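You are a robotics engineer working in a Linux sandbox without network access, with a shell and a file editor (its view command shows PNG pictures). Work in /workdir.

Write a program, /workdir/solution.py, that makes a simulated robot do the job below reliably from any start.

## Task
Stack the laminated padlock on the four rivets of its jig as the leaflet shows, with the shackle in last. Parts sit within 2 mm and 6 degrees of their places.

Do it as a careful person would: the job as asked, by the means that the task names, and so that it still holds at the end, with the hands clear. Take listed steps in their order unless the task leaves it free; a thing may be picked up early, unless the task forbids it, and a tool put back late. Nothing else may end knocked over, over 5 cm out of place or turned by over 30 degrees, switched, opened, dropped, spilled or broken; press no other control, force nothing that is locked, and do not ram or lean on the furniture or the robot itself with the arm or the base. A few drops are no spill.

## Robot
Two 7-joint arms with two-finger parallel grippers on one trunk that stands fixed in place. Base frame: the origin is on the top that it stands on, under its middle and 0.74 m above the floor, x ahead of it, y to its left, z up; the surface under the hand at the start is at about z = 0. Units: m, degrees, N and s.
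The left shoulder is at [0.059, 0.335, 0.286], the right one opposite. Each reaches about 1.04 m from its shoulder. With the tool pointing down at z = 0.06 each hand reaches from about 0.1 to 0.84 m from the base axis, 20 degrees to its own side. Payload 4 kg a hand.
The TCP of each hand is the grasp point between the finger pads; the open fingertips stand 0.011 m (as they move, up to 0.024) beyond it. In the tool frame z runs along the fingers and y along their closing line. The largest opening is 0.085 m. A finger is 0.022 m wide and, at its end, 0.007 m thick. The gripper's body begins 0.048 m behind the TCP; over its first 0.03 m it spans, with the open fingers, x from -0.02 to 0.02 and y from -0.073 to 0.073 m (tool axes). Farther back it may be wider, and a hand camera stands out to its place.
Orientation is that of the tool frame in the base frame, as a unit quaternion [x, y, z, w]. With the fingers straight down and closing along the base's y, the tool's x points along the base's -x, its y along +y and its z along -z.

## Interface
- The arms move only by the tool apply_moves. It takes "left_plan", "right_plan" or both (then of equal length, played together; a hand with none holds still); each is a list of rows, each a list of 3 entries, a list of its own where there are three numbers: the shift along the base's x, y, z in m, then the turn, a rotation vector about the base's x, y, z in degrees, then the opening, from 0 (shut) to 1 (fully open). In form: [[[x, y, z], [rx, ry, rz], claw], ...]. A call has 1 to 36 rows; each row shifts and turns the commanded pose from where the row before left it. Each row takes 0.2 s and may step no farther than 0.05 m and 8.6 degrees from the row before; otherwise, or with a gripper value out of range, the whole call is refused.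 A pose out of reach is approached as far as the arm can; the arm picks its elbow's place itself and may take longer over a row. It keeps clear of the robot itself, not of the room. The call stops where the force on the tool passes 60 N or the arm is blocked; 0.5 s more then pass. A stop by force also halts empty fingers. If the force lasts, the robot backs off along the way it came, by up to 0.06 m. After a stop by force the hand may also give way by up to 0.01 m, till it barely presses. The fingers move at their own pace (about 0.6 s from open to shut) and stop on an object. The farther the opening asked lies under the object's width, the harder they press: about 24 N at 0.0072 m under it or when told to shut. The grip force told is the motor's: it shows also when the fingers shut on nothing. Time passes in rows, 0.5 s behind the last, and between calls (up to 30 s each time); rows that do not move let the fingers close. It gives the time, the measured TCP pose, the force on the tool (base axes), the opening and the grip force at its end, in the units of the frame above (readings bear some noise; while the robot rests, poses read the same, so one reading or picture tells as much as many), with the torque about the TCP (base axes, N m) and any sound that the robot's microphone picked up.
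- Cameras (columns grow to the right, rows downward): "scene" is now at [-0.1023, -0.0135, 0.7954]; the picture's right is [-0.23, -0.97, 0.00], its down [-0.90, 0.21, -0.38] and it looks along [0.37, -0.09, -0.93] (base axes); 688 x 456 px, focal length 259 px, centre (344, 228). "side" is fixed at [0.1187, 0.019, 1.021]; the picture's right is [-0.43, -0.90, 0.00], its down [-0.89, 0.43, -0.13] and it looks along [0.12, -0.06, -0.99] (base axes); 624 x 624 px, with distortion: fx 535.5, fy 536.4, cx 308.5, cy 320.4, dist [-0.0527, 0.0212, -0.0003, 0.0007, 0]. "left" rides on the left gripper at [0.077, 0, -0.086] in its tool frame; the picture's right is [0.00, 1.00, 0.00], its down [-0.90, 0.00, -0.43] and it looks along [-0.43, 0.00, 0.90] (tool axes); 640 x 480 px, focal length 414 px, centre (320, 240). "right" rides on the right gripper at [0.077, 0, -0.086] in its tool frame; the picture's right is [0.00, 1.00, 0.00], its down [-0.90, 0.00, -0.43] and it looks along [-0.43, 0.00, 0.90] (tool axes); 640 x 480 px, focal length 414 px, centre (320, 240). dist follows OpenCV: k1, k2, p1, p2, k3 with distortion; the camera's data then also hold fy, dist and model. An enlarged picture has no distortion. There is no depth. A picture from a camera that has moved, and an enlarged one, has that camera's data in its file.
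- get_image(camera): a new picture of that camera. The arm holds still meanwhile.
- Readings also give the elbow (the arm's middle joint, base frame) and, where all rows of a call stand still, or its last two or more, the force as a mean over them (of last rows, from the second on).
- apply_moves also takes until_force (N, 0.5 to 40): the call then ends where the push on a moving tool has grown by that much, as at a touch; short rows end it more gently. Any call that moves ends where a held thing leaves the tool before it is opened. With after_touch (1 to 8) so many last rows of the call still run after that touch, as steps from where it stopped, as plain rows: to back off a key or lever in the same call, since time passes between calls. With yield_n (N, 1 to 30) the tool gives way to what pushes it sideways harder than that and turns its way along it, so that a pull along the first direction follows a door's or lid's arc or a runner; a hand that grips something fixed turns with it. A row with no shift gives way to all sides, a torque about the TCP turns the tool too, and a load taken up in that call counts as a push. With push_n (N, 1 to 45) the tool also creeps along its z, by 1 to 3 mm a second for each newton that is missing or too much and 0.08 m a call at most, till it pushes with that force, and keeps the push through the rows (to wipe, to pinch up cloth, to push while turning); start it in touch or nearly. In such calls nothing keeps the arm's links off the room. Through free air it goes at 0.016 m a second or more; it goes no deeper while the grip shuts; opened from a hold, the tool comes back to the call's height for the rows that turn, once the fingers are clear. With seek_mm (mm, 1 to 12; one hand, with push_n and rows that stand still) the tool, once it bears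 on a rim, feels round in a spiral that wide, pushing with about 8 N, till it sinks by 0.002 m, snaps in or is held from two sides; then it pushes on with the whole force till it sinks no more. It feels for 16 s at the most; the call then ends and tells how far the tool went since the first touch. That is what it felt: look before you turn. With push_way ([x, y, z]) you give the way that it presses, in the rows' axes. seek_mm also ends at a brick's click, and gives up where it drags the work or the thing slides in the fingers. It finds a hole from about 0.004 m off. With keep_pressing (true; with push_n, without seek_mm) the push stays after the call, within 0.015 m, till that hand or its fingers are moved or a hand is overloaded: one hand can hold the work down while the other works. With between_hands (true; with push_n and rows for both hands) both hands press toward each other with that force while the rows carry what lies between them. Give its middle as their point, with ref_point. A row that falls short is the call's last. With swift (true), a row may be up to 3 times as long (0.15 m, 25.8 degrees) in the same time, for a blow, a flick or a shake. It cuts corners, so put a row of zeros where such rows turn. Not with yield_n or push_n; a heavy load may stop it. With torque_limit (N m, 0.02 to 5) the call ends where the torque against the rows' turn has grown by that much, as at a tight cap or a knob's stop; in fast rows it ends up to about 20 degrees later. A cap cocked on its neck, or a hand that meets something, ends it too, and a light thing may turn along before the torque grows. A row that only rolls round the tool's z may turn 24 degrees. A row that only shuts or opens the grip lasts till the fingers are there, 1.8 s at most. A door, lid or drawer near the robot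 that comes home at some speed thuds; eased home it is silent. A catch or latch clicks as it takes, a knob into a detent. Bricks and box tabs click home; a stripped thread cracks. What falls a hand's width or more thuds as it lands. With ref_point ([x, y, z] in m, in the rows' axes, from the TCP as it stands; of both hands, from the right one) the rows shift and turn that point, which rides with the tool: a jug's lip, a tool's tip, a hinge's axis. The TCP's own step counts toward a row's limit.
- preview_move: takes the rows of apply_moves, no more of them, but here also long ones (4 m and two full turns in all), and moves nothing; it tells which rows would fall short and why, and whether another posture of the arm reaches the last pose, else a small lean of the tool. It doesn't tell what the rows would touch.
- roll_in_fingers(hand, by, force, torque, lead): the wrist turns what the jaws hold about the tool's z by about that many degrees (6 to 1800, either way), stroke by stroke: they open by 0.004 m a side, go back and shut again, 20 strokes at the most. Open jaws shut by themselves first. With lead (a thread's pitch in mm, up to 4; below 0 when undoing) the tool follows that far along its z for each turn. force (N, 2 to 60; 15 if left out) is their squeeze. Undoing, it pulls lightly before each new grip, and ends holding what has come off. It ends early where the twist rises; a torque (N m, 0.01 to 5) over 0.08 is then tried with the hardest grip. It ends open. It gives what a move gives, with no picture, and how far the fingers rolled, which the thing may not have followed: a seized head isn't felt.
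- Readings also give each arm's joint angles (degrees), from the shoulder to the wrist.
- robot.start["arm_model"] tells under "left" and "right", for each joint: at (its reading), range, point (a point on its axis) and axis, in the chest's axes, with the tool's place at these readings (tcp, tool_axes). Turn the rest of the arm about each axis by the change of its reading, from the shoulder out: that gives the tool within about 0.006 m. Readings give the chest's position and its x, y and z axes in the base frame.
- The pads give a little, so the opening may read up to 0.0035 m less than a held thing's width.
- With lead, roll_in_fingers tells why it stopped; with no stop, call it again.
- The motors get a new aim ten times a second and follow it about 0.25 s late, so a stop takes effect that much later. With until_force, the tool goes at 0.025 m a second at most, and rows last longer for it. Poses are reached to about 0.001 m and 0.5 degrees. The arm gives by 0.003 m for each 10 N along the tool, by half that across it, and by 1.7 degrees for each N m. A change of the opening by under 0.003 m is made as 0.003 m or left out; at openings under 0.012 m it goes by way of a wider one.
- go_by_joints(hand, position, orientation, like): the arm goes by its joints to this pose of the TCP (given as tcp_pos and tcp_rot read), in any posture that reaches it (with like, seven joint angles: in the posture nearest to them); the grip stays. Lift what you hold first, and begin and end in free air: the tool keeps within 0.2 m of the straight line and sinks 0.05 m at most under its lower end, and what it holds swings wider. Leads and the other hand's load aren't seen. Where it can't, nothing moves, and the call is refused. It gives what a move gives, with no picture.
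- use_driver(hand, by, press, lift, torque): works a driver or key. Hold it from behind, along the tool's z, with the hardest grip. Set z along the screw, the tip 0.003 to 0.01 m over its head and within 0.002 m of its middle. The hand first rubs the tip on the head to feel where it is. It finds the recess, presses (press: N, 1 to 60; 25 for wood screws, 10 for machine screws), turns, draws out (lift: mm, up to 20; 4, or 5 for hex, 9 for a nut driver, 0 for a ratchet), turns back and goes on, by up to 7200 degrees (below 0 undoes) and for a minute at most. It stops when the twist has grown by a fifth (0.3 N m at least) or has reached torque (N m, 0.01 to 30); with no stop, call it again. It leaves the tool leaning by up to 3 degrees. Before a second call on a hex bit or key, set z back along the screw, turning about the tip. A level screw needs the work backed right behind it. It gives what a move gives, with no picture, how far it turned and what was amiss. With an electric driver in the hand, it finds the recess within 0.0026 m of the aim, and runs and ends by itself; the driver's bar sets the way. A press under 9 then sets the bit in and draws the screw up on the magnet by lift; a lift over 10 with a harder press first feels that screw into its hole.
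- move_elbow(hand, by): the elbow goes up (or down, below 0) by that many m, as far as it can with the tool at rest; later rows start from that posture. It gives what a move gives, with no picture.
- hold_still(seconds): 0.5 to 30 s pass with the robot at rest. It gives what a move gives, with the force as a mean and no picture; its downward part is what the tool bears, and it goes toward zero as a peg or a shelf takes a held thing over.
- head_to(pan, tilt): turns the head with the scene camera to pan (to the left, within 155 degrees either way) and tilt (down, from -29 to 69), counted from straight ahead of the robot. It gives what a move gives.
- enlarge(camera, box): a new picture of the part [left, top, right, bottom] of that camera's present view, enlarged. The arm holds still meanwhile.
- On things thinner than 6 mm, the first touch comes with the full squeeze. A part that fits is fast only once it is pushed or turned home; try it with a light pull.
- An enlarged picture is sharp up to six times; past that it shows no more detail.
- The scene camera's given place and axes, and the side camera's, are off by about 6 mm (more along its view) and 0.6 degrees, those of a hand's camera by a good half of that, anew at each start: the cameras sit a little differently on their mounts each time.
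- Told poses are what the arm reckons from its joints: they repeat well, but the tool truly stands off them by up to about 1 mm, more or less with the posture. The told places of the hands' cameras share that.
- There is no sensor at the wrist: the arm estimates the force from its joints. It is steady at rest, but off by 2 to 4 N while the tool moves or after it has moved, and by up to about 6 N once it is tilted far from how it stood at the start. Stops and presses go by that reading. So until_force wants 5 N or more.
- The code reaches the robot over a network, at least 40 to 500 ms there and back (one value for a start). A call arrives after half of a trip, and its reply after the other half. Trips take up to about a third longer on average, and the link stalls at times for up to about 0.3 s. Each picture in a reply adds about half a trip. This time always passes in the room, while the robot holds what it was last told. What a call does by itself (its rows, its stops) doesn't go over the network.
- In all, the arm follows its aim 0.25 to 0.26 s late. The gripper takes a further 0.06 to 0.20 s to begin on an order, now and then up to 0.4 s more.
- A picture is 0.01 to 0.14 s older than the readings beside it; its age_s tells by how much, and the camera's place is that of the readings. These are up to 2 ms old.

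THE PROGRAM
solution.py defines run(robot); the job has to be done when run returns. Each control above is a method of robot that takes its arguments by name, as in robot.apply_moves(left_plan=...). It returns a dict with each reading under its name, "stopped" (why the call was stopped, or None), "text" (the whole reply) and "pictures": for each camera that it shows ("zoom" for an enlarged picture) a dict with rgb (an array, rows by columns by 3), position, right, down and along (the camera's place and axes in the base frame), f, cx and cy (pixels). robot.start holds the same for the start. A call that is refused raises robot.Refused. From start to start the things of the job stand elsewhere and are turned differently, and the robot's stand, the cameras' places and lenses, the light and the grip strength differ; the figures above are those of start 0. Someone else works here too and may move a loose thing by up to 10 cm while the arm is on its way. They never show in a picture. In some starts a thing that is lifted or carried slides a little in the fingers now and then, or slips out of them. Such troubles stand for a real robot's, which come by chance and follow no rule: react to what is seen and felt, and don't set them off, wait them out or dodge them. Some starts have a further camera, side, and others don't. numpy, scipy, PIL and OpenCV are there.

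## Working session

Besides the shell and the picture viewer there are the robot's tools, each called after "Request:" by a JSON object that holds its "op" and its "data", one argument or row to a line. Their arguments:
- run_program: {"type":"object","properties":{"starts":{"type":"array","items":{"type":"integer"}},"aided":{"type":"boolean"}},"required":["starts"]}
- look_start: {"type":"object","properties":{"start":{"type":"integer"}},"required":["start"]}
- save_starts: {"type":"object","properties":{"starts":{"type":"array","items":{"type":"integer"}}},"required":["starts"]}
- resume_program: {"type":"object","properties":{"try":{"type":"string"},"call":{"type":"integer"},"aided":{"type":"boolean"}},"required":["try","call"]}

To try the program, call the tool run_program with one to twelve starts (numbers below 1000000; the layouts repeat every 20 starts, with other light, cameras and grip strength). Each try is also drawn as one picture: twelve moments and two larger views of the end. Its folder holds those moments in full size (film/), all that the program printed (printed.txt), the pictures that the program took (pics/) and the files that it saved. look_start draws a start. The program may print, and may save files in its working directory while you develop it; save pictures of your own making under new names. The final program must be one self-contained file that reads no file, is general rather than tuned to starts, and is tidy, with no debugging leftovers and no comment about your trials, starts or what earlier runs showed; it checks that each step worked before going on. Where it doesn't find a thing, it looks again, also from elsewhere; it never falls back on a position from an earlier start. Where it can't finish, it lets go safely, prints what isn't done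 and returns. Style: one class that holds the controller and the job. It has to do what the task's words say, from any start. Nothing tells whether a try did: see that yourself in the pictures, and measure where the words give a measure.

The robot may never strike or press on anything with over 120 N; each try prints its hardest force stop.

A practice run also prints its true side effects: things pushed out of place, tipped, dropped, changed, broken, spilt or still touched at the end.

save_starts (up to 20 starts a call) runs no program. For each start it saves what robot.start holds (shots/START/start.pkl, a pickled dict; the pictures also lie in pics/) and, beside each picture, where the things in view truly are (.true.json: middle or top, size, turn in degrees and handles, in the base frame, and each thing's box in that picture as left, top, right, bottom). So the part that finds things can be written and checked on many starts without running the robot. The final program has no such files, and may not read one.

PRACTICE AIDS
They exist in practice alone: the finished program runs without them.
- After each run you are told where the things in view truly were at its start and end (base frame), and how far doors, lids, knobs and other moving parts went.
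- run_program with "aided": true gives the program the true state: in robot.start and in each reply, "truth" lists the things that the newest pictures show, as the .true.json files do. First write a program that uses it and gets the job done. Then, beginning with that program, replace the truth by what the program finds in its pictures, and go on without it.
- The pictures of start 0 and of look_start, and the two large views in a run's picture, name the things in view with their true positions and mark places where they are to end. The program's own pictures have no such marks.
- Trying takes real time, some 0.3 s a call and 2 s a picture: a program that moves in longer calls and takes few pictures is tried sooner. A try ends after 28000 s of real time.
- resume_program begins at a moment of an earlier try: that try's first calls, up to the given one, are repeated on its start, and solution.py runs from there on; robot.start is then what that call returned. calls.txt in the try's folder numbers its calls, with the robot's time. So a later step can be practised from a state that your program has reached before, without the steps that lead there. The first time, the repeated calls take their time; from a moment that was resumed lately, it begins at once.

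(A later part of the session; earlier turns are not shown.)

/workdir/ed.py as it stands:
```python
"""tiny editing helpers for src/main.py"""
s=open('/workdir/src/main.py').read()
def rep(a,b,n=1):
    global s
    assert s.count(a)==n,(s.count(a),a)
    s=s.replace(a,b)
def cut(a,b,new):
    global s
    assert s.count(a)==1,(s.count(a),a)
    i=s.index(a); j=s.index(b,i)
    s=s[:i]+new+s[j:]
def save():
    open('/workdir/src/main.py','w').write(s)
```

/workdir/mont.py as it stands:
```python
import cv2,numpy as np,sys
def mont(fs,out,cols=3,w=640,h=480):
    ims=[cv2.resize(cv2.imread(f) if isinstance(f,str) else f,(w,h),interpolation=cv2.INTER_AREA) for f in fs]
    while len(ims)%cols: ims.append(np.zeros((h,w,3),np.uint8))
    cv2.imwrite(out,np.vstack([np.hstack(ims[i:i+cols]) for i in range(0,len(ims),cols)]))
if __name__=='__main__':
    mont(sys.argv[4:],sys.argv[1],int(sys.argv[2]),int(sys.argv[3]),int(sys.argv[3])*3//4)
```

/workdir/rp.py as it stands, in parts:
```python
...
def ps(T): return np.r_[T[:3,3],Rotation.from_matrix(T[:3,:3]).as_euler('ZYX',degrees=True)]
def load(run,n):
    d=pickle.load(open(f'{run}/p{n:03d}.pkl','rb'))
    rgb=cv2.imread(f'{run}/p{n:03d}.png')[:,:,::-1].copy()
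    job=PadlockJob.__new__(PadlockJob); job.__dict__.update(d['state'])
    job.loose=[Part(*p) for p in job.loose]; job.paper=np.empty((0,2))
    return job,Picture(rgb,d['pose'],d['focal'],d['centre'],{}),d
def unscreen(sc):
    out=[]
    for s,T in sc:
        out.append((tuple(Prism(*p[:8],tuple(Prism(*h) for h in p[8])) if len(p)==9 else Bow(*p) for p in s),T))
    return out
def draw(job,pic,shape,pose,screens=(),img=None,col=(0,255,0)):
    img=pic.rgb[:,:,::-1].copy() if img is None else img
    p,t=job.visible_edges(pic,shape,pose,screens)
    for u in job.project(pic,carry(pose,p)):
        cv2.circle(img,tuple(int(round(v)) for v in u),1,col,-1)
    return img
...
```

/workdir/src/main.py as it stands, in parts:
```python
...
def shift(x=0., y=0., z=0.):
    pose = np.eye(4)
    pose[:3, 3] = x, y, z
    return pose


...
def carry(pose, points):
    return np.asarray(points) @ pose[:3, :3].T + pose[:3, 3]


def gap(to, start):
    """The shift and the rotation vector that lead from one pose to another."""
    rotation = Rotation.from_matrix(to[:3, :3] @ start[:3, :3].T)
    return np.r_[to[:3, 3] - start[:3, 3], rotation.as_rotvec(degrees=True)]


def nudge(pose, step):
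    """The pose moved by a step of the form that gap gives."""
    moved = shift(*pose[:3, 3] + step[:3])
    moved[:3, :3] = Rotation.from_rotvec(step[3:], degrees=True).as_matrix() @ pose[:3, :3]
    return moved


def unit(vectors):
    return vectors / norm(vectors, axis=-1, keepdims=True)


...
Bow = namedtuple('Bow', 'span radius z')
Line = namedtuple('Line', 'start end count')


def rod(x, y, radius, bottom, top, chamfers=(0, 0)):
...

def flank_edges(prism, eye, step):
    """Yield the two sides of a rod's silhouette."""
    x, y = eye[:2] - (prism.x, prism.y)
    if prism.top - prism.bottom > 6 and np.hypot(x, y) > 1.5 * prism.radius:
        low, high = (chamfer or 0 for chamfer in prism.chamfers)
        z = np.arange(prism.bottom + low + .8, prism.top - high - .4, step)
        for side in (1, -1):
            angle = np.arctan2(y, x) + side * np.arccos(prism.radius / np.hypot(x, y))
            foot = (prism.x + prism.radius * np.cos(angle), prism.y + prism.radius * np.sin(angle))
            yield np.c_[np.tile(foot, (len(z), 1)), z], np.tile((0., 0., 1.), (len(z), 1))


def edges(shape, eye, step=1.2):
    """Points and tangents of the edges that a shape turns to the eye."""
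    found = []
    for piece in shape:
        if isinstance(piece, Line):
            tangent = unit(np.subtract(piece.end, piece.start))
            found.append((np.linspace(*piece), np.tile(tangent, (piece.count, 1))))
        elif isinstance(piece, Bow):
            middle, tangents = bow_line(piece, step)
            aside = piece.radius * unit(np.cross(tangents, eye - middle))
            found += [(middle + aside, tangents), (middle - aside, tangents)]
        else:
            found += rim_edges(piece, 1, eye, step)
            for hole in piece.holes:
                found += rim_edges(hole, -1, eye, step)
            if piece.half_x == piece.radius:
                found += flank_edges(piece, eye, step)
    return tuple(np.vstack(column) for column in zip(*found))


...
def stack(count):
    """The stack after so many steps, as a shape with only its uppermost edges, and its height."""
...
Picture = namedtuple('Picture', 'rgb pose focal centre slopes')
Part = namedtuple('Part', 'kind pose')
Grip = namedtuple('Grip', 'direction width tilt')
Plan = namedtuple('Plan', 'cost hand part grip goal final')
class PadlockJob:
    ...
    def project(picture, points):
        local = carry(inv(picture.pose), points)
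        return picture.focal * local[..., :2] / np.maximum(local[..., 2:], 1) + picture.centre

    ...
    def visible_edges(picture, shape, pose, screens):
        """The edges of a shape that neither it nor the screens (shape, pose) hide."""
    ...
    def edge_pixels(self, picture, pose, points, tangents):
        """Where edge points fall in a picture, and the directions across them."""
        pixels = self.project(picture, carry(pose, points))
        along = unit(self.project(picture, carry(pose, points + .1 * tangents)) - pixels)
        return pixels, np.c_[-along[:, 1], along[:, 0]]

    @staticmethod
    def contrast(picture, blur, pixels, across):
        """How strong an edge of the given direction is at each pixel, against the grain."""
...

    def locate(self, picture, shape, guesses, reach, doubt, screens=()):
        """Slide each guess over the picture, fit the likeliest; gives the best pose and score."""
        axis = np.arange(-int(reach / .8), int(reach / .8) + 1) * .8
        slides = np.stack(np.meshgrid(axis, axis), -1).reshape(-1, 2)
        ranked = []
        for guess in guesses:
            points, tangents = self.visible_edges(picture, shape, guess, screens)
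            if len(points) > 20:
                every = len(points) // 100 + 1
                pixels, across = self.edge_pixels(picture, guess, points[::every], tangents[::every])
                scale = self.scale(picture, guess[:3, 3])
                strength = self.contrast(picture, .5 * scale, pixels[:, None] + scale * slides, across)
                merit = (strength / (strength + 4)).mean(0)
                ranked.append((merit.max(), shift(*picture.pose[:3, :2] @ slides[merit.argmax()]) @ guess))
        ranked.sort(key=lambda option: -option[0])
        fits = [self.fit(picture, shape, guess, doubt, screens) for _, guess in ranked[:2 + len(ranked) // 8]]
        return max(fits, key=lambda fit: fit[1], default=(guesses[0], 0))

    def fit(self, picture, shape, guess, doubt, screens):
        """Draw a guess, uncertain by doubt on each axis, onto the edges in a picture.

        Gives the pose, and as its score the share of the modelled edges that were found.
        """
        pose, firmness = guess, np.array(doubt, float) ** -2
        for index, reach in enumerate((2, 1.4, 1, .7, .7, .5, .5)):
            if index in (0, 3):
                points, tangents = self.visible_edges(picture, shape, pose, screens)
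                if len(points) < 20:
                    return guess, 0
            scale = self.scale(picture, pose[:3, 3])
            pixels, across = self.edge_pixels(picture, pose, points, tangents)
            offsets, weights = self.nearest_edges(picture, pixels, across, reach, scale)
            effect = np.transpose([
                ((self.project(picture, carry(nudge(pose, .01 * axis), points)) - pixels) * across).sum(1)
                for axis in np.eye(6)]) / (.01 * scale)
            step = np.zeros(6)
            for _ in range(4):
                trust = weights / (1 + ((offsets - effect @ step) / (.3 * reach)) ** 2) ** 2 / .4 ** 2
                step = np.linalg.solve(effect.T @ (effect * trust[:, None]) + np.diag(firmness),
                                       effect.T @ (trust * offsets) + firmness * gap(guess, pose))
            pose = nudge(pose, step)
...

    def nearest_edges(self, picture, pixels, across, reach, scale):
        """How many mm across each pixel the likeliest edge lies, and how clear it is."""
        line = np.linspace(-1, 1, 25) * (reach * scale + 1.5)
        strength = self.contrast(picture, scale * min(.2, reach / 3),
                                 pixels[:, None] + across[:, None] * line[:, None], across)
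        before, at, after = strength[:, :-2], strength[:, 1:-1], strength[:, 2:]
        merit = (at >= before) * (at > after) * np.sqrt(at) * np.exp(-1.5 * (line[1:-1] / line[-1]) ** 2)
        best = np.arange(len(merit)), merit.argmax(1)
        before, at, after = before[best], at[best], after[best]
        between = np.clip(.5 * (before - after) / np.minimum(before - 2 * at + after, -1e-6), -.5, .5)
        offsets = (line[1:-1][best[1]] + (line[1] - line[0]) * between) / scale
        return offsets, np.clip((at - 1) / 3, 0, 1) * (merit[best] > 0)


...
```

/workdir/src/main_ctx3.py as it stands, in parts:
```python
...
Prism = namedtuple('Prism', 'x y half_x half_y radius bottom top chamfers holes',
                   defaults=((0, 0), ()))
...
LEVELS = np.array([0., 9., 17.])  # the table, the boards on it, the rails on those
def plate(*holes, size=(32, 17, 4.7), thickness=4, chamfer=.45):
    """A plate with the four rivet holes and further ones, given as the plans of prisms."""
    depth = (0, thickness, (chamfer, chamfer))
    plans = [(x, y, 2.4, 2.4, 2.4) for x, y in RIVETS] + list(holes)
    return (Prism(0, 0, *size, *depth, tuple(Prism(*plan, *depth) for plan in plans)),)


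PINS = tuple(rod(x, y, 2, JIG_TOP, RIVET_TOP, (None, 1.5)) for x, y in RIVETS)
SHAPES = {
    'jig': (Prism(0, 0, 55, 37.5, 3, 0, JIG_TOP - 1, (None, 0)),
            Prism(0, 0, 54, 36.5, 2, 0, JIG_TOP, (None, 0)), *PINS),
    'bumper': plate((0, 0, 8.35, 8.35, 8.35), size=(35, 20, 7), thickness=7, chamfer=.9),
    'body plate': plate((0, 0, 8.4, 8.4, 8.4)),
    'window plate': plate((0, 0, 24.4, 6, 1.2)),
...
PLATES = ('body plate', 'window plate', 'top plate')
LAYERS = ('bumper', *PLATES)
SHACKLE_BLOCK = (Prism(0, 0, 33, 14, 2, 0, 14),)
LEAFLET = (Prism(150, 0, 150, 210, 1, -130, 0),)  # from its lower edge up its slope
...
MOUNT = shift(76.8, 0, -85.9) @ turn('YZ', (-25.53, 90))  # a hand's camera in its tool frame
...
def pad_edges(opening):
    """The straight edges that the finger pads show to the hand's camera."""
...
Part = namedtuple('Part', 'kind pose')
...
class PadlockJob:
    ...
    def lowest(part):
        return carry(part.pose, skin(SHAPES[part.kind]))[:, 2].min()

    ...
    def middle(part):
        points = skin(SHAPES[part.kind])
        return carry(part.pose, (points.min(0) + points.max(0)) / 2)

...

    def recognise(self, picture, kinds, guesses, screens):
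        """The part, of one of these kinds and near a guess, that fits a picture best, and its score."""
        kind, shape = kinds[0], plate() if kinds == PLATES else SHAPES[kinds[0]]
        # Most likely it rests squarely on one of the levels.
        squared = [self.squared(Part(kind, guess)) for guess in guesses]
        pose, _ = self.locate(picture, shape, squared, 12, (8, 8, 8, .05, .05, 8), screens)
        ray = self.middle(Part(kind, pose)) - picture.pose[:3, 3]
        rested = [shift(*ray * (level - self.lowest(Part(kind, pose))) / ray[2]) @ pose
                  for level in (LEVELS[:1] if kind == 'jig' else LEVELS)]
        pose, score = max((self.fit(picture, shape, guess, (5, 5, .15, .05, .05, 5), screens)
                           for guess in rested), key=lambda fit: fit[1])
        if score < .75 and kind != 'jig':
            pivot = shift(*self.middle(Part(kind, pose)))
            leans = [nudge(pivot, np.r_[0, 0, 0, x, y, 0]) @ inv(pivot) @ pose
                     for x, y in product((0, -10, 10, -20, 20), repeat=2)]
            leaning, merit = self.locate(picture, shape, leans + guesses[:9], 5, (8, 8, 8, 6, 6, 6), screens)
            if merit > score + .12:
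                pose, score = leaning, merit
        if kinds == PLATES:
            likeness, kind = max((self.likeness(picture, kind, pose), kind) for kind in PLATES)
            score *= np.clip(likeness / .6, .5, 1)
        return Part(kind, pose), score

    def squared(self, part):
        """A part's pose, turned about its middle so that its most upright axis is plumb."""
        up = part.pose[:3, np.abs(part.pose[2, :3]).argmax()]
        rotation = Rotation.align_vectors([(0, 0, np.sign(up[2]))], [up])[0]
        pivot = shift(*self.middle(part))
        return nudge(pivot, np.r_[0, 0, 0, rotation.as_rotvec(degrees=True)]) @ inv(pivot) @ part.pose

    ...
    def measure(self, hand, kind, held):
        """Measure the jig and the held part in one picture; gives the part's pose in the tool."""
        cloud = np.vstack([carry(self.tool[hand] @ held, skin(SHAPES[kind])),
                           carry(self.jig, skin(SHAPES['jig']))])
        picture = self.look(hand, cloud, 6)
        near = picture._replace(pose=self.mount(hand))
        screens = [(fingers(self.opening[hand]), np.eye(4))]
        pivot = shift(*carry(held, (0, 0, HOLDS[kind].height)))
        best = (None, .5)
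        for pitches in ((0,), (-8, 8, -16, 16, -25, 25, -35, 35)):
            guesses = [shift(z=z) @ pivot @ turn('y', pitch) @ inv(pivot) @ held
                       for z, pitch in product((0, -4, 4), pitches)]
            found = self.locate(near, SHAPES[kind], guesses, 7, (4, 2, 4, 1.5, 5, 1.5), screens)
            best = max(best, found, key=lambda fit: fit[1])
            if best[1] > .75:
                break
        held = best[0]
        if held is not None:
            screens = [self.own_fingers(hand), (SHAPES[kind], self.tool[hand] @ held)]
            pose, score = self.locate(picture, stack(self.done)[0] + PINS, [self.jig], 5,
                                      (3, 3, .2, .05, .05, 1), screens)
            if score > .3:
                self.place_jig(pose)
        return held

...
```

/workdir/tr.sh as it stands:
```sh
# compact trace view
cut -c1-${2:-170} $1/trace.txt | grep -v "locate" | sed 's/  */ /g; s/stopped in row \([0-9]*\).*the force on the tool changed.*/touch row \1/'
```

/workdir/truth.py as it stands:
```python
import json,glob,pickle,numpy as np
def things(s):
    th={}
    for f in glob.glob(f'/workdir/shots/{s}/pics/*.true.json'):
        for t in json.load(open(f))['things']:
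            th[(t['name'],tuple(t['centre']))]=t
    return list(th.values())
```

```bash
cd /workdir && sh tr.sh runs/018_start7 150 | head -70; python3 - <<'E'
import truth,numpy as np
for s in range(20):
    th=truth.things(s)
    c=[t for t in th if 'core' in t['name']]
    b=[t for t in th if 'bar' in t['name']]
    k=[t for t in th if 'shackle' in t['name'] and 'leaf' not in t['name']]
    j=[t for t in th if 'jig' in t['name']]
    f=lambda l:[(t['centre'],t['tilt'],t['yaw']) for t in l][:1]
    print(s,'core',f(c),'bar',f(b),'sh',f(k),'jig',f(j))
E
```

```text
 straighten True
 straighten True
 recognise p2 jig 0.08 [352.7 167.2 0. 169. -0. 0. ]
 recognise p3 jig 0.18 [291.9 275.9 0. 167.3 -0. -0. ]
 recognise p4 body plate 0.58 [252.5 282.6 9. 77.3 0. -0. ]
 recognise p5 body plate 0.81 [374.1 160. 17. 77.3 -0. -0. ]
 recognise p6 body plate 0.78 [304. 175.8 17. 77.4 -0. -0. ]
 recognise p7 top plate 0.68 [394.6 251.8 17. 77.4 -0. -0. ]
 recognise p8 top plate 0.71 [233.9 191.6 17. 77.5 -0. -0. ]
 recognise p9 window plate 0.74 [324.6 267.4 17. 77.2 0. 0. ]
 recognise p10 body plate 0.15 [289.6 112.1 17. 77.2 0. -0. ]
 recognise p11 body plate 0.18 [367.8 132.3 17. 77.2 -0. -0. ]
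 recognise p12 body plate 0.16 [310.4 204.3 17. 77.4 0. -0. ]
 recognise p13 shackle 0.20 [288.7 122.8 17. 130.7 0. -0. ]
 recognise p14 shackle 0.51 [374.5 111.8 19.9 80.6 -21.3 -9.3]
 scan left [365.9 357.4 338.5] missing {'bumper': 1, 'body plate': 2, 'core': 1, 'window plate': 2, 'bar': 1, 'jig': 1} leaflet [481.4 22.4 0. -
 recognise p16 jig 0.47 [335.9 -80.1 0.1 90.1 -0. -0. ]
 recognise p17 body plate 0.58 [212.6 99.2 17. 77.3 -0. -0. ]
 recognise p18 body plate 0.64 [281.3 82.8 9. 77.4 0. -0. ]
 recognise p19 window plate 0.83 [ 300.6 -244.2 17. 92.5 0. -0. ]
 recognise p20 window plate 0.85 [353. 67.3 17. 77.3 -0. 0. ]
 scan left [377.9 106. 339. ] missing {'bumper': 1, 'core': 1, 'bar': 1} leaflet [480.3 -70.7 0. -0.5 -63. -0. ] mount [[0.25, -2.08, -1.39, -
 recognise p22 bumper 0.57 [ 224.2 -245. 9. 92.7 -0. -0. ]
 recognise p23 core 0.85 [ 220.7 -398.3 -0. 0. -0. -0. ]
 recognise p24 bar 0.72 [ 353.6 -292.7 22.4 -168.2 90. -4.5]
 scan right [ 365.9 -357.8 339.2] missing {} leaflet [ 478.5 -113.4 0. -0.5 -63. -0. ] mount [[6.36, 2.17, -5.93, 0.33, -0.07, -0.21]]
 scan right [ 377. -105.7 339.1] missing {} leaflet [ 478.6 -113.4 0. -0.5 -63. -0. ] mount [[6.36, 2.17, -5.93, 0.33, -0.07, -0.21], [6.
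 plan bumper [ 224.2 -245. 9. ] left (180, 70, 0) cost 3.6 final True yaw 183>180 ok True
 recognise p26 bumper 0.91 [ 228.3 -247.4 17. 92.4 0. 0. ]
 move left t=46.5 ok [-0. 1.2 -0.2 0. -0.2 0.3] F [-1.2, 1.3, -0.4] w 81.4 
 squeeze t=48.3 w 69.8 force 18.4
 pick [ -0. 0. 16.3 -90. 0. -180. ] w 69.8 jig [335.9 -80.1 0.1 90.1 -0. -0. ]
 measure [ -0.8 0. 16.3 -89.9 0.3 -179.6] w 69.8 jig [335.8 -81. 0. 90. 0. 0. ]
 move left t=54.7 SHORT [-0.7 -0.7 54. -0.3 0.1 -0.2] F [-0.9, 0.0, 0.5] w 69.8 touch row 9
 move left t=60.7 ok [-0.5 -0.2 2.9 0.1 0.2 0.2] F [-2.0, 1.6, 4.9] w 69.8 
 lower True
 insert None
 confirm True
ADD bumper 16 True t=64.2 cpu=9
 plan body plate [281.3 82.8 9. ] left (180, 64, 0) cost 1.1 final True yaw 167>180 ok True
 recognise p29 body plate 0.80 [283. 82.9 17. 77.3 0. -0. ]
 move left t=71.5 ok [-0.4 -0.6 -0.7 0.1 -0.2 0.2] F [-0.9, 1.2, -0.4] w 75.2 
 squeeze t=73.2 w 64.1 force 18.4
 pick [ 0. -0. 15.5 -90. 0. 180. ] w 64.1 jig [335.7 -81.4 -0.1 90.4 0. 0. ]
 measure [ -0.7 0.1 15. -90. -0.7 -179.2] w 64.1 jig [335.8 -81.5 -0.2 90.3 0. 0. ]
 move left t=79.7 SHORT [ 0.4 -0.7 43.8 -0.4 -0.1 -0.1] F [0.2, 0.6, -0.6] w 64.1 touch row 9
 move left t=84.6 ok [-0.1 -0.1 2.8 -0.1 0.1 -0.2] F [-2.2, 2.0, 6.1] w 64.1 
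 lower True
 insert None
 confirm True
ADD body plate 23 True t=88.0 cpu=10
 plan body plate [304. 175.8 17. ] left (180, 64, 0) cost 2.2 final True yaw 167>181 ok True
 recognise p32 body plate 0.72 [303.9 174.8 16.9 77.2 -0. -0. ]
 move left t=97.0 ok [ 0.5 -0.5 -0.8 0.1 0.2 0.2] F [-0.8, 0.0, -1.2] w 75.2 
 squeeze t=98.6 w 64.1 force 18.9
 pick [ 0. 0. 15.5 -90. 0. 180. ] w 64.1 jig [335.6 -81.8 -1.1 90.7 0. 0. ]
 measure [ -1.5 0. 15.2 -90. -0.3 -179.7] w 64.1 jig [335.8 -81.6 -0.8 91.1 0. 0. ]
 move left t=105.7 SHORT [-0.1 0.3 38.6 0.2 0.1 0. ] F [-0.1, 1.0, -3.3] w 64.1 touch row 8
 move left t=110.3 ok [-0.5 -0.3 2.2 0.2 0.1 0.2] F [-0.2, 1.0, -0.3] w 64.1 
 lower True
 insert None
 confirm True
ADD body plate 27 True t=113.0 cpu=11
 plan body plate [212.6 99.2 17. ] left (180, 64, 0) cost 2.5 final True yaw 167>181 ok True
 recognise p35 body plate 0.84 [212.8 99. 17. 77.3 -0. 0. ]
 move left t=121.4 ok [ 0.2 -0.4 0. -0. -0.1 -0.1] F [0.2, -0.1, -0.2] w 75.2 
 squeeze t=122.8 w 64.1 force 18.8
 pick [ -0. 0. 15.5 -90. 0. -180. ] w 64.1 jig [334.8 -81.6 -1.7 91.1 0. 0. ]
 measure [ -1.5 -0. 16.2 -90.1 -0.1 -179.4] w 64.1 jig [335.3 -81.1 -1.5 91.2 0. 0. ]
 move left t=133.3 SHORT [ 0.1 -0.3 2.9 0.1 0. -0. ] F [-1.8, -1.1, 0.2] w 64.1 touch row 24
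0 core [([0.229, -0.159, 0.017], 0, 17.0)] bar [([0.351, -0.331, 0.015], 0, 85.0)] sh [([0.392, -0.297, 0.045], 0, -80.0)] jig []
1 core [([0.368, -0.304, 0.026], 0, 44.0)] bar [([0.289, -0.284, 0.015], 0, 132.0)] sh [([0.321, -0.237, 0.045], 0, -83.0)] jig []
2 core [([0.182, -0.024, 0.017], 0, -130.0)] bar [([0.276, -0.262, 0.015], 0, 112.0)] sh [([0.321, -0.223, 0.045], 0, -78.0)] jig []
3 core [([0.153, -0.081, 0.017], 0, -12.0)] bar [([0.258, -0.299, 0.015], 0, -68.0)] sh [([0.33, -0.239, 0.045], 0, -77.0)] jig [([0.285, -0.03, 0.034], 0, -90.0)]
4 core [([0.202, -0.264, 0.026], 0, 86.0)] bar [([0.3, -0.233, 0.015], 0, -93.0)] sh [([0.374, -0.185, 0.045], 0, -93.0)] jig [([0.335, 0.02, 0.034], 0, -90.0)]
5 core [([0.454, -0.465, 0.017], 0, 62.0)] bar [([0.265, -0.402, 0.015], 0, -79.0)] sh [([0.375, -0.353, 0.045], 0, -89.0)] jig []
6 core [([0.249, -0.078, 0.017], 0, -32.0)] bar [([0.39, -0.297, 0.015], 0, -135.0)] sh [([0.433, -0.266, 0.045], 0, -93.0)] jig []
7 core [([0.221, -0.398, 0.017], 0, 13.0)] bar [([0.348, -0.302, 0.015], 0, -80.0)] sh [([0.373, -0.277, 0.045], 0, -88.0)] jig []
8 core [([0.168, -0.003, 0.017], 0, -55.0)] bar [([0.292, -0.303, 0.015], 0, -114.0)] sh [([0.327, -0.261, 0.045], 0, -95.0)] jig [([0.285, -0.03, 0.034], 0, -90.0)]
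9 core [([0.196, -0.089, 0.017], 0, 48.0)] bar [([0.255, -0.297, 0.015], 0, -90.0)] sh [([0.327, -0.245, 0.045], 0, -90.0)] jig [([0.285, -0.03, 0.034], 0, -90.0)]
10 core [([0.221, -0.444, 0.017], 0, 10.0)] bar [([0.221, -0.286, 0.015], 0, -116.0)] sh [([0.333, -0.234, 0.045], 0, -94.0)] jig [([0.285, -0.03, 0.034], 0, -90.0)]
11 core [([0.366, -0.12, 0.017], 0, 4.0)] bar [([0.262, -0.285, 0.015], 0, -170.0)] sh [([0.323, -0.253, 0.045], 0, -81.0)] jig []
12 core [([0.212, -0.008, 0.017], 0, -36.0)] bar [([0.233, -0.301, 0.015], 0, -84.0)] sh [([0.321, -0.26, 0.045], 0, -93.0)] jig [([0.285, -0.03, 0.034], 0, -90.0)]
13 core [([0.356, -0.103, 0.017], 0, -93.0)] bar [([0.271, -0.297, 0.015], 0, 46.0)] sh [([0.323, -0.239, 0.045], 0, -89.0)] jig []
14 core [([0.4, -0.111, 0.017], 0, -164.0)] bar [([0.309, -0.284, 0.015], 0, 95.0)] sh [([0.331, -0.233, 0.045], 0, -87.0)] jig []
15 core [([0.541, -0.374, 0.017], 0, 41.0)] bar [([0.305, -0.305, 0.015], 0, -1.0)] sh [([0.368, -0.28, 0.045], 0, -86.0)] jig []
16 core [([0.37, -0.188, 0.026], 0, 151.0)] bar [([0.263, -0.298, 0.015], 0, -88.0)] sh [([0.332, -0.243, 0.045], 0, -88.0)] jig []
17 core [([0.414, -0.124, 0.017], 0, 102.0)] bar [([0.354, -0.292, 0.015], 0, -124.0)] sh [([0.43, -0.255, 0.045], 0, -88.0)] jig []
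18 core [([0.436, -0.43, 0.017], 0, 130.0)] bar [([0.257, -0.398, 0.015], 0, -88.0)] sh [([0.327, -0.343, 0.045], 0, -88.0)] jig []
19 core [([0.34, -0.358, 0.008], 90, -8.0)] bar [([0.245, -0.285, 0.015], 0, -96.0)] sh [([0.322, -0.24, 0.045], 0, -96.0)] jig []
```

```bash
cd /workdir && cp src/main.py src/main_ctx3.py && cat t4.py | head -60; sh tr.sh runs/018_start7 150 | grep -n "bar" | head -30; python3 rp.py runs/018_start7 24 14
```

```text
import sys,glob,pickle,json; sys.path.insert(0,'src')
from v1 import *; import mont, truth
im=np.full((800,1600,3),255,np.uint8)
def px(a,x,y): return (int(a*800+300+x*250),int(480-y*220))
for a in (0,1):
    for v in np.arange(-1.5,2.1,.5):
        if v>=-1: cv2.line(im,px(a,v,-1.5),px(a,v,2.2),(210,)*3); cv2.putText(im,str(v),px(a,v,-1.4),0,.5,(0,0,0))
        cv2.line(im,px(a,-1.2,v),px(a,2,v),(210,)*3); cv2.putText(im,str(v),px(a,-1.18,v),0,.5,(0,0,0))
col=dict(blue=(255,0,0),silver=(255,255,0),black=(0,0,0),gold=(0,220,220),brass=(0,128,255),red=(0,0,255),loose=(255,0,255),wood=(20,60,120),table=(0,160,0),rivet=(128,128,128))
OFF=dict(blue=[(17,0,7),(-17,0,7)],silver=[(18,0,4),(-18,0,4)],black=[(0,11.5,4),(0,-11.5,4)],gold=[(0,0,4),(0,8,4)],brass=[(0,0,20),(0,0,27),(0,0,14)],red=[(7,0,12),(-7,0,12)],loose=[(0,0,69),(8,0,67),(-8,0,67)],rivet=[(42,0,16),(-42,0,16)],plate=[(47,0,9),(-47,0,9),(47,70,9),(-47,-70,9)])
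for f in sorted(glob.glob('runs/01[234]*/0*survey.png')):
    p=loadpic(f); img=cv2.blur(p['rgb'],(3,3)).astype(float)
    q=img[:300].reshape(-1,3); g=q[(q[:,1]>q[:,0]*1.02)&(q[:,1]>q[:,2])]; ref=np.median(g,0)
    def dot(c,k,r): cv2.circle(im,px(0,c[0]-c[1],c[1]-c[2]),r,col[k],-1); cv2.circle(im,px(1,c[0]-c[1],c.mean()),r,col[k],-1)
    for c in np.log((img[:280:70,::90].reshape(-1,3)+4)/(ref+4)):
        if c[0]-c[1]<.1: dot(c,'table',1)
    for t in p['truth']:
        k=t['name'].split()[0]
        if k not in OFF: continue
        T=shift(*(np.r_[t['centre'][:2],t['foot_top_z'][0]]*1000))@turn('z',t['yaw'])
        for u,v in project(p,carry(T,np.array(OFF[k],float))):
            if 3<u<636 and 3<v<476 and (v<300 or 170<u<470):
                dot(np.log((img[int(v+.5),int(u+.5)]+4)/(ref+4)),'wood' if k=='plate' else k,2)
    if '000' in f: print(ref,end='')
cv2.imwrite('pics/m.png',im)
16: scan left [365.9 357.4 338.5] missing {'bumper': 1, 'body plate': 2, 'core': 1, 'window plate': 2, 'bar': 1, 'jig': 1} leaflet [481.4 22.4 0. -
22: scan left [377.9 106. 339. ] missing {'bumper': 1, 'core': 1, 'bar': 1} leaflet [480.3 -70.7 0. -0.5 -63. -0. ] mount [[0.25, -2.08, -1.39, -
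25: recognise p24 bar 0.72 [ 353.6 -292.7 22.4 -168.2 90. -4.5]
119: plan bar [ 353.6 -292.7 22.4] left (270, 11, 32) cost 35.2 final False yaw 16>135 ok False
120: plan bar [ 353.6 -292.7 22.4] left (270, 11, 32) cost 35.2 final False yaw 16>90 ok False
121: plan bar [ 353.6 -292.7 22.4] left (270, 11, 32) cost 37.1 final False yaw 16>180 ok False
122: plan bar [ 353.6 -292.7 22.4] left (90, 11, -58) cost 39.4 final False yaw 196>225 ok False
123: plan bar [ 353.6 -292.7 22.4] left (90, 11, -58) cost 40.8 final False yaw 196>-0 ok False
124: plan bar [ 353.6 -292.7 22.4] left (90, 11, -58) cost 40.9 final False yaw 196>270 ok False
125: plan bar [ 353.6 -292.7 22.4] left (90, 11, -58) cost 42.4 final False yaw 196>-45 ok False
126:ADD bar 43 False t=248.5 cpu=16
127: plan bar [ 353.6 -292.7 22.4] left (270, 11, 32) cost 35.2 final False yaw 16>135 ok False
128: plan bar [ 353.6 -292.7 22.4] left (270, 11, 32) cost 35.2 final False yaw 16>90 ok False
129: plan bar [ 353.6 -292.7 22.4] left (270, 11, 32) cost 37.1 final False yaw 16>180 ok False
130: plan bar [ 353.6 -292.7 22.4] left (90, 11, -58) cost 39.4 final False yaw 196>225 ok False
131: plan bar [ 353.6 -292.7 22.4] left (90, 11, -58) cost 40.8 final False yaw 196>-0 ok False
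132: plan bar [ 353.6 -292.7 22.4] left (90, 11, -58) cost 40.9 final False yaw 196>270 ok False
133: plan bar [ 353.6 -292.7 22.4] left (90, 11, -58) cost 42.4 final False yaw 196>-45 ok False
134:ADD bar 43 False t=248.5 cpu=17
135: plan bar [ 353.6 -292.7 22.4] left (270, 11, 32) cost 35.2 final False yaw 16>135 ok False
136: plan bar [ 353.6 -292.7 22.4] left (270, 11, 32) cost 35.2 final False yaw 16>90 ok False
137: plan bar [ 353.6 -292.7 22.4] left (270, 11, 32) cost 37.1 final False yaw 16>180 ok False
138: plan bar [ 353.6 -292.7 22.4] left (90, 11, -58) cost 39.4 final False yaw 196>225 ok False
139: plan bar [ 353.6 -292.7 22.4] left (90, 11, -58) cost 40.8 final False yaw 196>-0 ok False
140: plan bar [ 353.6 -292.7 22.4] left (90, 11, -58) cost 40.9 final False yaw 196>270 ok False
141: plan bar [ 353.6 -292.7 22.4] left (90, 11, -58) cost 42.4 final False yaw 196>-45 ok False
142:ADD bar 43 False t=248.5 cpu=17
143: plan bar [ 353.6 -292.7 22.4] left (270, 11, 32) cost 35.2 final False yaw 16>135 ok False
144: plan bar [ 353.6 -292.7 22.4] left (270, 11, 32) cost 35.2 final False yaw 16>90 ok False
145: plan bar [ 353.6 -292.7 22.4] left (270, 11, 32) cost 37.1 final False yaw 16>180 ok False
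```

View /tmp/o.png

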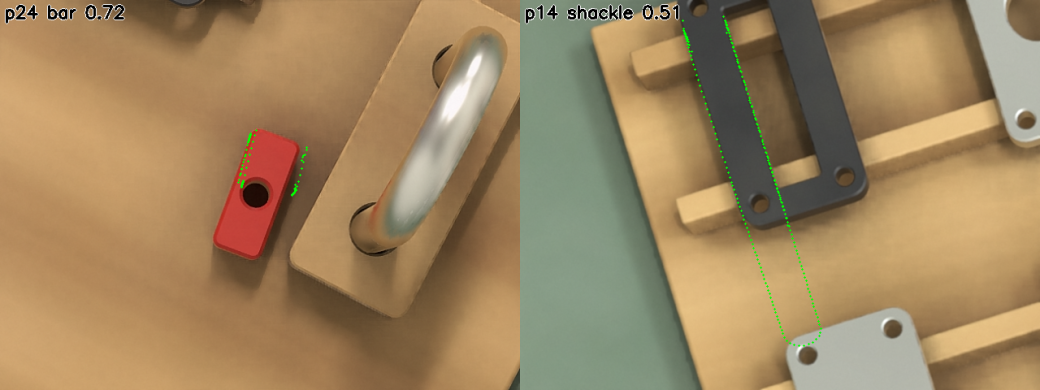

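```bash
cd /workdir && python3 - <<'E'
from ed import *
cut("def flank_edges(prism, eye, step):","def edges(shape",'''def flank_edges(prism, eye, step):
    """Yield the two sides of a prism's silhouette."""
    low, high = (chamfer or 0 for chamfer in prism.chamfers)
    z = np.arange(prism.bottom + low + .8, prism.top - high - .4, step)
    straight = np.array([prism.half_x, prism.half_y]) - prism.radius
    for corner, side in product(product((1, -1), repeat=2), (1, -1)):
        centre = (prism.x, prism.y) + straight * corner
        x, y = eye[:2] - centre
        if len(z) > 3 and np.hypot(x, y) > 1.5 * prism.radius:
            angle = np.arctan2(y, x) + side * np.arccos(prism.radius / np.hypot(x, y))
            outward = np.array([np.cos(angle), np.sin(angle)])
            if (outward * corner > 0).all():
                foot = centre + prism.radius * outward
                yield np.c_[np.tile(foot, (len(z), 1)), z], np.tile((0., 0., 1.), (len(z), 1))


''')
rep('''            if piece.half_x == piece.radius:
                found += flank_edges(piece, eye, step)
''','''            found += flank_edges(piece, eye, step)
''')
rep("def edges(shape, eye, step=1.2):","def edges(shape, eye, step=EDGE_STEP):")
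rep("Line = namedtuple('Line', 'start end count')\n","Line = namedtuple('Line', 'start end count')\nEDGE_STEP = 1.2\n")
rep("Part = namedtuple('Part', 'kind pose')\n","Fit = namedtuple('Fit', 'evidence score pose')\nPart = namedtuple('Part', 'kind pose')\n")
rep('''        """Where edge points fall in a picture, and the directions across them."""
        pixels = self.project(picture, carry(pose, points))
        along = unit(self.project(picture, carry(pose, points + .1 * tangents)) - pixels)
        return pixels, np.c_[-along[:, 1], along[:, 0]]
''','''        """Where edge points fall in a picture, the directions across them, and their lengths."""
        pixels = self.project(picture, carry(pose, points))
        along = self.project(picture, carry(pose, points + .1 * tangents)) - pixels
        lengths = np.minimum(norm(along, axis=1) / (.1 * self.scale(picture, pose[:3, 3])), 1)
        return pixels, unit(along)[:, ::-1] * (-1, 1), lengths * EDGE_STEP
''')
cut("    def locate(self","    def nearest_edges",'''    def locate(self, picture, shape, guesses, reach, doubt, screens=()):
        """Slide each guess over the picture and fit the likeliest; gives the best fit."""
        axis = np.arange(-int(reach / .8), int(reach / .8) + 1) * .8
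        slides = np.stack(np.meshgrid(axis, axis), -1).reshape(-1, 2)
        ranked = []
        for guess in guesses:
            points, tangents = self.visible_edges(picture, shape, guess, screens)
            if len(points) > 20:
                every = len(points) // 100 + 1
                pixels, across, lengths = self.edge_pixels(picture, guess, points[::every], tangents[::every])
                scale = self.scale(picture, guess[:3, 3])
                strength = self.contrast(picture, .5 * scale, pixels[:, None] + scale * slides, across)
                merit = every * lengths @ (strength / (strength + 4) - .2)
                ranked.append((merit.max(), shift(*picture.pose[:3, :2] @ slides[merit.argmax()]) @ guess))
        ranked.sort(key=lambda option: -option[0])
        return self.best([self.fit(picture, shape, guess, doubt, screens)
                          for _, guess in ranked[:2 + len(ranked) // 8]] or [Fit(-np.inf, 0, guesses[0])])

    @staticmethod
    def best(fits):
        return max(fits, key=lambda fit: fit.evidence)

    def fit(self, picture, shape, guess, doubt, screens):
        """Draw a guess, uncertain by doubt on each axis, onto the edges in a picture.

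        The score is the share of the modelled edges that were found, and the evidence
        is how many mm more of them were found than chance would give.
        """
        pose, firmness = guess, np.array(doubt, float) ** -2
        for index, reach in enumerate((2, 1.4, 1, .7, .7, .5, .5)):
            if index in (0, 3):
                points, tangents = self.visible_edges(picture, shape, pose, screens)
                if len(points) < 20:
                    return Fit(-np.inf, 0, guess)
            scale = self.scale(picture, pose[:3, 3])
            pixels, across, lengths = self.edge_pixels(picture, pose, points, tangents)
            offsets, weights = self.nearest_edges(picture, pixels, across, reach, scale)
            weights *= lengths / EDGE_STEP
            effect = np.transpose([
                ((self.project(picture, carry(nudge(pose, .01 * axis), points)) - pixels) * across).sum(1)
                for axis in np.eye(6)]) / (.01 * scale)
            step = np.zeros(6)
            for _ in range(4):
                trust = weights / (1 + ((offsets - effect @ step) / (.3 * reach)) ** 2) ** 2 / .4 ** 2
                step = np.linalg.solve(effect.T @ (effect * trust[:, None]) + np.diag(firmness),
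                                       effect.T @ (trust * offsets) + firmness * gap(guess, pose))
            pose = nudge(pose, step)
        found = EDGE_STEP * weights @ np.exp(-((offsets - effect @ step) / .35) ** 2)
        return Fit(found - .35 * lengths.sum(), found / lengths.sum(), pose)

''')
save()
E
grep -n "self.locate\|self.fit" src/main.py
```

```text
486:        pose, score = self.locate(picture, SHAPES[kind], guesses, 1.6, (1, 1, 4, 3, 3, 3),
964:        pose, _ = self.locate(picture, shape, squared, 12, (8, 8, 8, .05, .05, 8), screens)
968:        pose, score = max((self.fit(picture, shape, guess, (5, 5, .15, .05, .05, 5), screens)
974:            leaning, merit = self.locate(picture, shape, leans + guesses[:9], 5, (8, 8, 8, 6, 6, 6), screens)
1006:        pose, score = self.locate(picture._replace(pose=MOUNT), pad_edges(self.opening[hand]),
1023:            found = self.locate(near, SHAPES[kind], guesses, 7, (4, 2, 4, 1.5, 5, 1.5), screens)
1030:            pose, score = self.locate(picture, stack(self.done)[0] + PINS, [self.jig], 5,
1124:        return self.best([self.fit(picture, shape, guess, doubt, screens)
```

```bash
cd /workdir && python3 - <<'E'
from ed import *
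rep("SHACKLE_BLOCK = (Prism(0, 0, 33, 14, 2, 0, 14),)","SHACKLE_BLOCK = (Prism(0, 0, 34, 14, 2, 0, 14, (None, 0)),)  # in which the shackle stands")
rep("        pose, score = self.locate(picture, SHAPES[kind], guesses, 1.6, (1, 1, 4, 3, 3, 3),\n                                  screens","        _, score, pose = self.locate(picture, SHAPES[kind], guesses, 1.6, (1, 1, 4, 3, 3, 3),\n                                     screens")
cut("    def recognise(self","    def squared(self",'''    def recognise(self, picture, kinds, guesses, screens):
        """The part, of one of these kinds and near a guess, that fits a picture best, and its score."""
        kind, shape, reach = kinds[0], plate() if kinds == PLATES else SHAPES[kinds[0]], 12
        if kind == 'shackle' and guesses[0][2, 2] > .9:
            shape, reach = shape + SHACKLE_BLOCK, 24
        # Most likely it rests squarely on one of the levels.
        squared = [self.squared(Part(kind, guess)) for guess in guesses]
        rough = Part(kind, self.locate(picture, shape, squared, reach, (8, 8, 8, .05, .05, 8), screens).pose)
        ray = self.middle(rough) - picture.pose[:3, 3]
        rested = [shift(*ray * (level - self.lowest(rough)) / ray[2]) @ rough.pose
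                  for level in (LEVELS[:1] if kind == 'jig' else LEVELS)]
        _, score, pose = self.best([self.fit(picture, shape, guess, (5, 5, .15, .05, .05, 5), screens)
                                    for guess in rested])
        if score < .75 and kind != 'jig':
            pivot = shift(*self.middle(Part(kind, pose)))
            leans = [nudge(pivot, np.r_[0, 0, 0, x, y, 0]) @ inv(pivot) @ pose
                     for x, y in product((0, -10, 10, -20, 20), repeat=2)]
            leaning = self.locate(picture, shape, leans + guesses[:9], 5, (8, 8, 8, 6, 6, 6), screens)
            if leaning.score > score + .12:
                _, score, pose = leaning
        if kinds == PLATES:
            likeness, kind = max((self.likeness(picture, kind, pose), kind) for kind in PLATES)
            score *= np.clip(likeness / .6, .5, 1)
        return Part(kind, pose), score

''')
rep('''        pose, score = self.locate(picture._replace(pose=MOUNT), pad_edges(self.opening[hand]),
                                  [shift''','''        _, score, pose = self.locate(picture._replace(pose=MOUNT), pad_edges(self.opening[hand]),
                                     [shift''')
rep("        best = (None, .5)\n","        best = Fit(0, .5, None)\n")
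rep('''            best = max(best, found, key=lambda fit: fit[1])
            if best[1] > .75:
                break
        held = best[0]
''','''            best = max(best, found, key=lambda fit: fit.score)
            if best.score > .75:
                break
        held = best.pose
''')
rep('''            pose, score = self.locate(picture, stack(self.done)[0] + PINS, [self.jig], 5,
                                      (3''','''            _, score, pose = self.locate(picture, stack(self.done)[0] + PINS, [self.jig], 5,
                                         (3''')
save()
E
cat > rec_test.py <<'E'
import sys,glob,pickle,time,re
from rp import *
import truth
from multiprocessing import Pool
NAME={'bumper':'bumper','body plate':'body plate','window plate':'window plate','top plate':'top plate','core':'core','bar':'locking bar','shackle':'loose shackle','jig':'jig'}
def one(a):
    run,n=a
    job,pic,d=load(run,n)
    if 'rec' not in d: return None
    r=d['rec']
    if len(sys.argv)>2 and r['kinds'][0] not in sys.argv[2].split(','): return None
    t=time.process_time()
    part,score=job.recognise(pic,r['kinds'],r['guesses'],unscreen(r['screens']))
    t=time.process_time()-t
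    s=int(run.split('start')[1])%20
    th=[np.array(x['centre'])*1000 for x in truth.things(s) if NAME[part.kind] in x['name']]
    m=job.middle(part)
    e=min(th,key=lambda c:norm(c-m))-m if th else np.full(3,np.nan)
    return run[5:],n,part.kind,score,d['calls'][0]['result'][1],e,ps(part.pose),t
if __name__=='__main__':
    jobs=[(run,int(f[-7:-4])) for run in sorted(glob.glob(sys.argv[1])) for f in sorted(glob.glob(run+'/p???.pkl'))]
    res=[r for r in Pool(2).map(one,jobs) if r]
    pickle.dump(res,open('/tmp/rec.pkl','wb'))
    for k in NAME:
        R=[r for r in res if r[2]==k]
        if not R: continue
        ok=[r for r in R if norm(r[5][:2])<8]; bad=[r for r in R if not norm(r[5][:2])<8]
        print(k,len(R),'true',np.sort([r[3] for r in ok])[:8],'other',np.sort([r[3] for r in bad])[::-1][:8],'maxt %.1f'%max(r[7] for r in R))
        if k in('core','bar','shackle'):
            for r in R:
                if r[3]>.38 and (norm(r[5])>3 or abs(r[6][4])+abs(r[6][5])>3): print('   ',r[0],r[1],'%.2f was %.2f'%r[3:5],r[5],r[6])
E
export OMP_NUM_THREADS=1; time python3 rec_test.py 'runs/018*'
```

```text
bumper 14 true [0.57 0.73 0.9  0.9  0.9  0.91 0.91 0.92] other [] maxt 0.3
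body plate 74 true [0.58 0.58 0.6  0.6  0.6  0.61 0.61 0.61] other [0.22 0.19 0.18 0.17 0.17 0.17 0.17 0.16] maxt 0.5
window plate 33 true [0.63 0.64 0.67 0.7  0.71 0.71 0.73 0.74] other [0.17 0.04] maxt 0.5
top plate 28 true [0.66 0.67 0.68 0.69 0.7  0.71 0.71 0.76] other [0.22 0.13 0.12 0.12 0.11 0.1 ] maxt 0.2
core 17 true [0.77 0.81 0.81 0.82 0.83 0.83 0.84 0.86] other [0.77 0.31 0.28 0.28 0.25] maxt 0.2
    018_start5 54 0.77 was 0.78 [ 132.62 -209.48    9.14] [ 306.15 -247.97    7.86   63.61    0.     90.  ]
bar 12 true [0.91 0.94 0.94 0.95 0.95 0.95 0.96 0.96] other [0.95 0.92] maxt 0.2
    018_start4 57 0.92 was 0.92 [-21.16 -87.02   0.  ] [ 321.16 -145.98    9.    -89.21   -0.      0.  ]
    018_start4 58 0.95 was 0.95 [-21.39 -87.13   0.  ] [ 321.39 -145.87    9.     90.93    0.     -0.  ]
    018_start5 30 0.97 was 0.97 [2.51 2.67 0.  ] [ 262.49 -404.67    9.    101.09    0.      0.  ]
shackle 32 true [0.28 0.66 0.71 0.72 0.73 0.79 0.82 0.84] other [0.4  0.38 0.31 0.27 0.26 0.25 0.25 0.21] maxt 0.7
    018_start5 16 0.40 was 0.27 [ 201.49 -905.82   10.48] [174.53 564.56   0.45  -0.84  -1.43  19.02]
    018_start9 22 0.38 was 0.23 [ 57.88 -59.1   11.37] [ 263.04 -171.88    0.97   86.37  -22.62   11.11]
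jig 19 true [0.5  0.5  0.51 0.53] other [0.6  0.5  0.33 0.3  0.29 0.27 0.25 0.24] maxt 0.2
real	0m27.419s
user	0m51.599s
sys	0m1.268s
```

```bash
cd /workdir && export OMP_NUM_THREADS=1; python3 - <<'E'
import pickle,numpy as np
np.set_printoptions(precision=1,suppress=True,linewidth=200)
for r in pickle.load(open('/tmp/rec.pkl','rb')):
    if r[2] in('shackle','jig') and (r[3]>.3 or np.linalg.norm(r[5][:2])<25): print(r[0],r[1],r[2],'%.2f was %.2f'%r[3:5],r[5],r[6])
E
python3 rec_test.py 'runs/017*'
```

```text
018_start10 18 shackle 0.31 was 0.36 [ -89.8 -296.8    9. ] [422.8  62.8  -0.   93.   -0.   -0. ]
018_start10 22 jig 0.53 was 0.58 [ 1.9  0.8 -0. ] [283.1 -30.7   0.   89.7  -0.    0. ]
018_start10 26 shackle 0.84 was 0.53 [ 1.4  0.6 -1.4] [ 331.4 -234.7   10.3   86.1    0.1    0.3]
018_start10 74 shackle 0.28 was 0.42 [3.1 1.1 8.9] [ 329.9 -235.1    0.    95.4   -0.    -0. ]
018_start10 76 shackle 0.85 was 0.83 [-0.9  0.7 -0. ] [ 333.9 -234.7    9.    86.8    0.     0. ]
018_start10 77 shackle 0.72 was 0.59 [-1.5  0.9 -0. ] [ 334.5 -234.9    9.    86.7    0.    -0. ]
018_start4 21 jig 0.50 was 0.43 [-0.6  1.2 -0.1] [335.6  18.8   0.1  90.1   0.    0. ]
018_start4 25 shackle 0.73 was 0.52 [-0.9  1.6 -0.1] [ 374.8 -186.6    9.    86.8    0.     0. ]
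018_start4 77 shackle 0.79 was 0.68 [-0.9  0.8 -0. ] [ 375.  -185.8    9.    86.8   -0.    -0. ]
018_start5 2 jig 0.33 was 0.18 [nan nan nan] [250.8 206.    0.    7.7   0.    0. ]
018_start5 16 shackle 0.40 was 0.27 [ 201.5 -905.8   10.5] [174.5 564.6   0.4  -0.8  -1.4  19. ]
018_start5 20 jig 0.60 was 0.59 [nan nan nan] [ 335.1 -130.3    0.1   90.    -0.    -0. ]
018_start7 16 jig 0.50 was 0.47 [nan nan nan] [335.9 -80.1   0.1  90.1  -0.   -0. ]
018_start8 17 jig 0.50 was 0.54 [-0.3  0.4 -0.1] [285.3 -30.4   0.1  89.8   0.   -0. ]
018_start8 71 shackle 0.84 was 0.83 [ 0.2 -0.5 -0.1] [ 326.8 -260.5    9.    85.3    0.     0. ]
018_start8 72 shackle 0.82 was 0.68 [ 0.8 -1.3 -0. ] [ 326.2 -259.7    9.    85.2   -0.     0. ]
018_start9 19 jig 0.51 was 0.54 [ 0.   0.4 -0.1] [285.  -30.4   0.1  89.8  -0.    0. ]
018_start9 22 shackle 0.38 was 0.23 [ 57.9 -59.1  11.4] [ 263.  -171.9    1.    86.4  -22.6   11.1]
018_start9 23 shackle 0.66 was 0.61 [ 0.1  1.2 -0.1] [ 326.9 -246.2    9.    90.    -0.     0. ]
018_start9 79 shackle 0.71 was 0.74 [ 0.5  0.9 -0. ] [ 326.5 -245.9    9.    90.    -0.     0. ]
bumper 8 true [0.81 0.84 0.89 0.91 0.91 0.93 0.93 0.94] other [] maxt 0.3
body plate 51 true [0.58 0.6  0.6  0.61 0.65 0.67 0.69 0.69] other [0.21 0.2  0.19 0.16 0.12 0.12 0.09] maxt 0.5
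window plate 23 true [0.59 0.62 0.64 0.7  0.71 0.76 0.76 0.76] other [0.15] maxt 0.5
top plate 15 true [0.67 0.7  0.7  0.75 0.81 0.81 0.82 0.87] other [0.9  0.69 0.22 0.13 0.12] maxt 0.2
core 8 true [0.76 0.79 0.8  0.84 0.85 0.87 0.89 0.89] other [] maxt 0.2
bar 7 true [0.9  0.95 0.95 0.96 0.96 0.96 0.96] other [] maxt 0.2
shackle 17 true [0.67 0.74 0.74 0.76 0.83] other [0.31 0.18 0.16 0.11 0.1  0.09 0.09 0.09] maxt 0.4
jig 12 true [0.41] other [0.58 0.57 0.51 0.3  0.26 0.22 0.18 0.17] maxt 0.2
```

```bash
cd /workdir && export OMP_NUM_THREADS=1; cat > recshow.py <<'E'
import sys
from rp import *
import mont
ims=[]
for a in sys.argv[1:]:
    run,n=a.split(':'); run='runs/'+run; n=int(n)
    job,pic,d=load(run,n); r=d['rec']
    part,score=job.recognise(pic,r['kinds'],r['guesses'],unscreen(r['screens']))
    sh=SHAPES[part.kind]+(SHACKLE_BLOCK if part.kind=='shackle' and r['guesses'][0][2,2]>.9 else ())
    img=draw(job,pic,sh,part.pose,unscreen(r['screens']))
    txt=f'{a} {part.kind} {score:.2f}'
    cv2.putText(img,txt,(5,22),0,.7,(255,255,255),4);cv2.putText(img,txt,(5,22),0,.7,(0,0,0),2)
    ims.append(img); print(a,ps(part.pose),ps(r['guesses'][0]),ps(pic.pose))
mont.mont(ims,'/tmp/o.png',min(3,len(ims)),480,360)
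E
python3 - <<'E'
import pickle,numpy as np
for r in pickle.load(open('/tmp/rec.pkl','rb')):
    if r[2]=='jig' and r[3]>.4: print(r[0],r[1],r[3])
E
python3 recshow.py 018_start10:74 018_start5:16 018_start9:22 018_start4:21 018_start5:2 018_start9:19
```

```text
017_start0 15 0.5763337613152268
017_start1 17 0.573141541020993
017_start2 18 0.5125445178489166
017_start3 18 0.4117284115181283
018_start10:74 [ 329.91 -235.1     0.     95.38   -0.     -0.  ] [ 325.39 -253.04   -0.94  101.18    6.52    2.72] [ 398.81 -213.46  210.35  -78.58   -6.39  154.16]
018_start5:16 [174.53 564.56   0.45  -0.84  -1.43  19.02] [170.5 555.5   9.    0.    0.    0. ] [351.79 329.31 457.88 149.8   -0.32 179.94]
018_start9:22 [ 263.04 -171.88    0.97   86.37  -22.62   11.11] [ 277.  -170.5    9.    90.     0.     0. ] [ 352.55   90.8   451.54  120.06   -0.06 -179.87]
018_start4:21 [335.61  18.83   0.14  90.09   0.     0.  ] [335.5  20.    9.   90.    0.    0. ] [ 350.92   89.24  443.84  119.85   -0.   -179.94]
018_start5:2 [250.8  206.02   0.     7.65   0.01   0.  ] [250.  201.5   9.   10.    0.    0. ] [351.79 329.31 457.88 149.8   -0.32 179.95]
018_start9:19 [284.96 -30.36   0.07  89.81  -0.01   0.01] [284.5 -29.5   9.   90.    0.    0. ] [ 352.55   90.8   451.54  120.06   -0.06 -179.87]
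```

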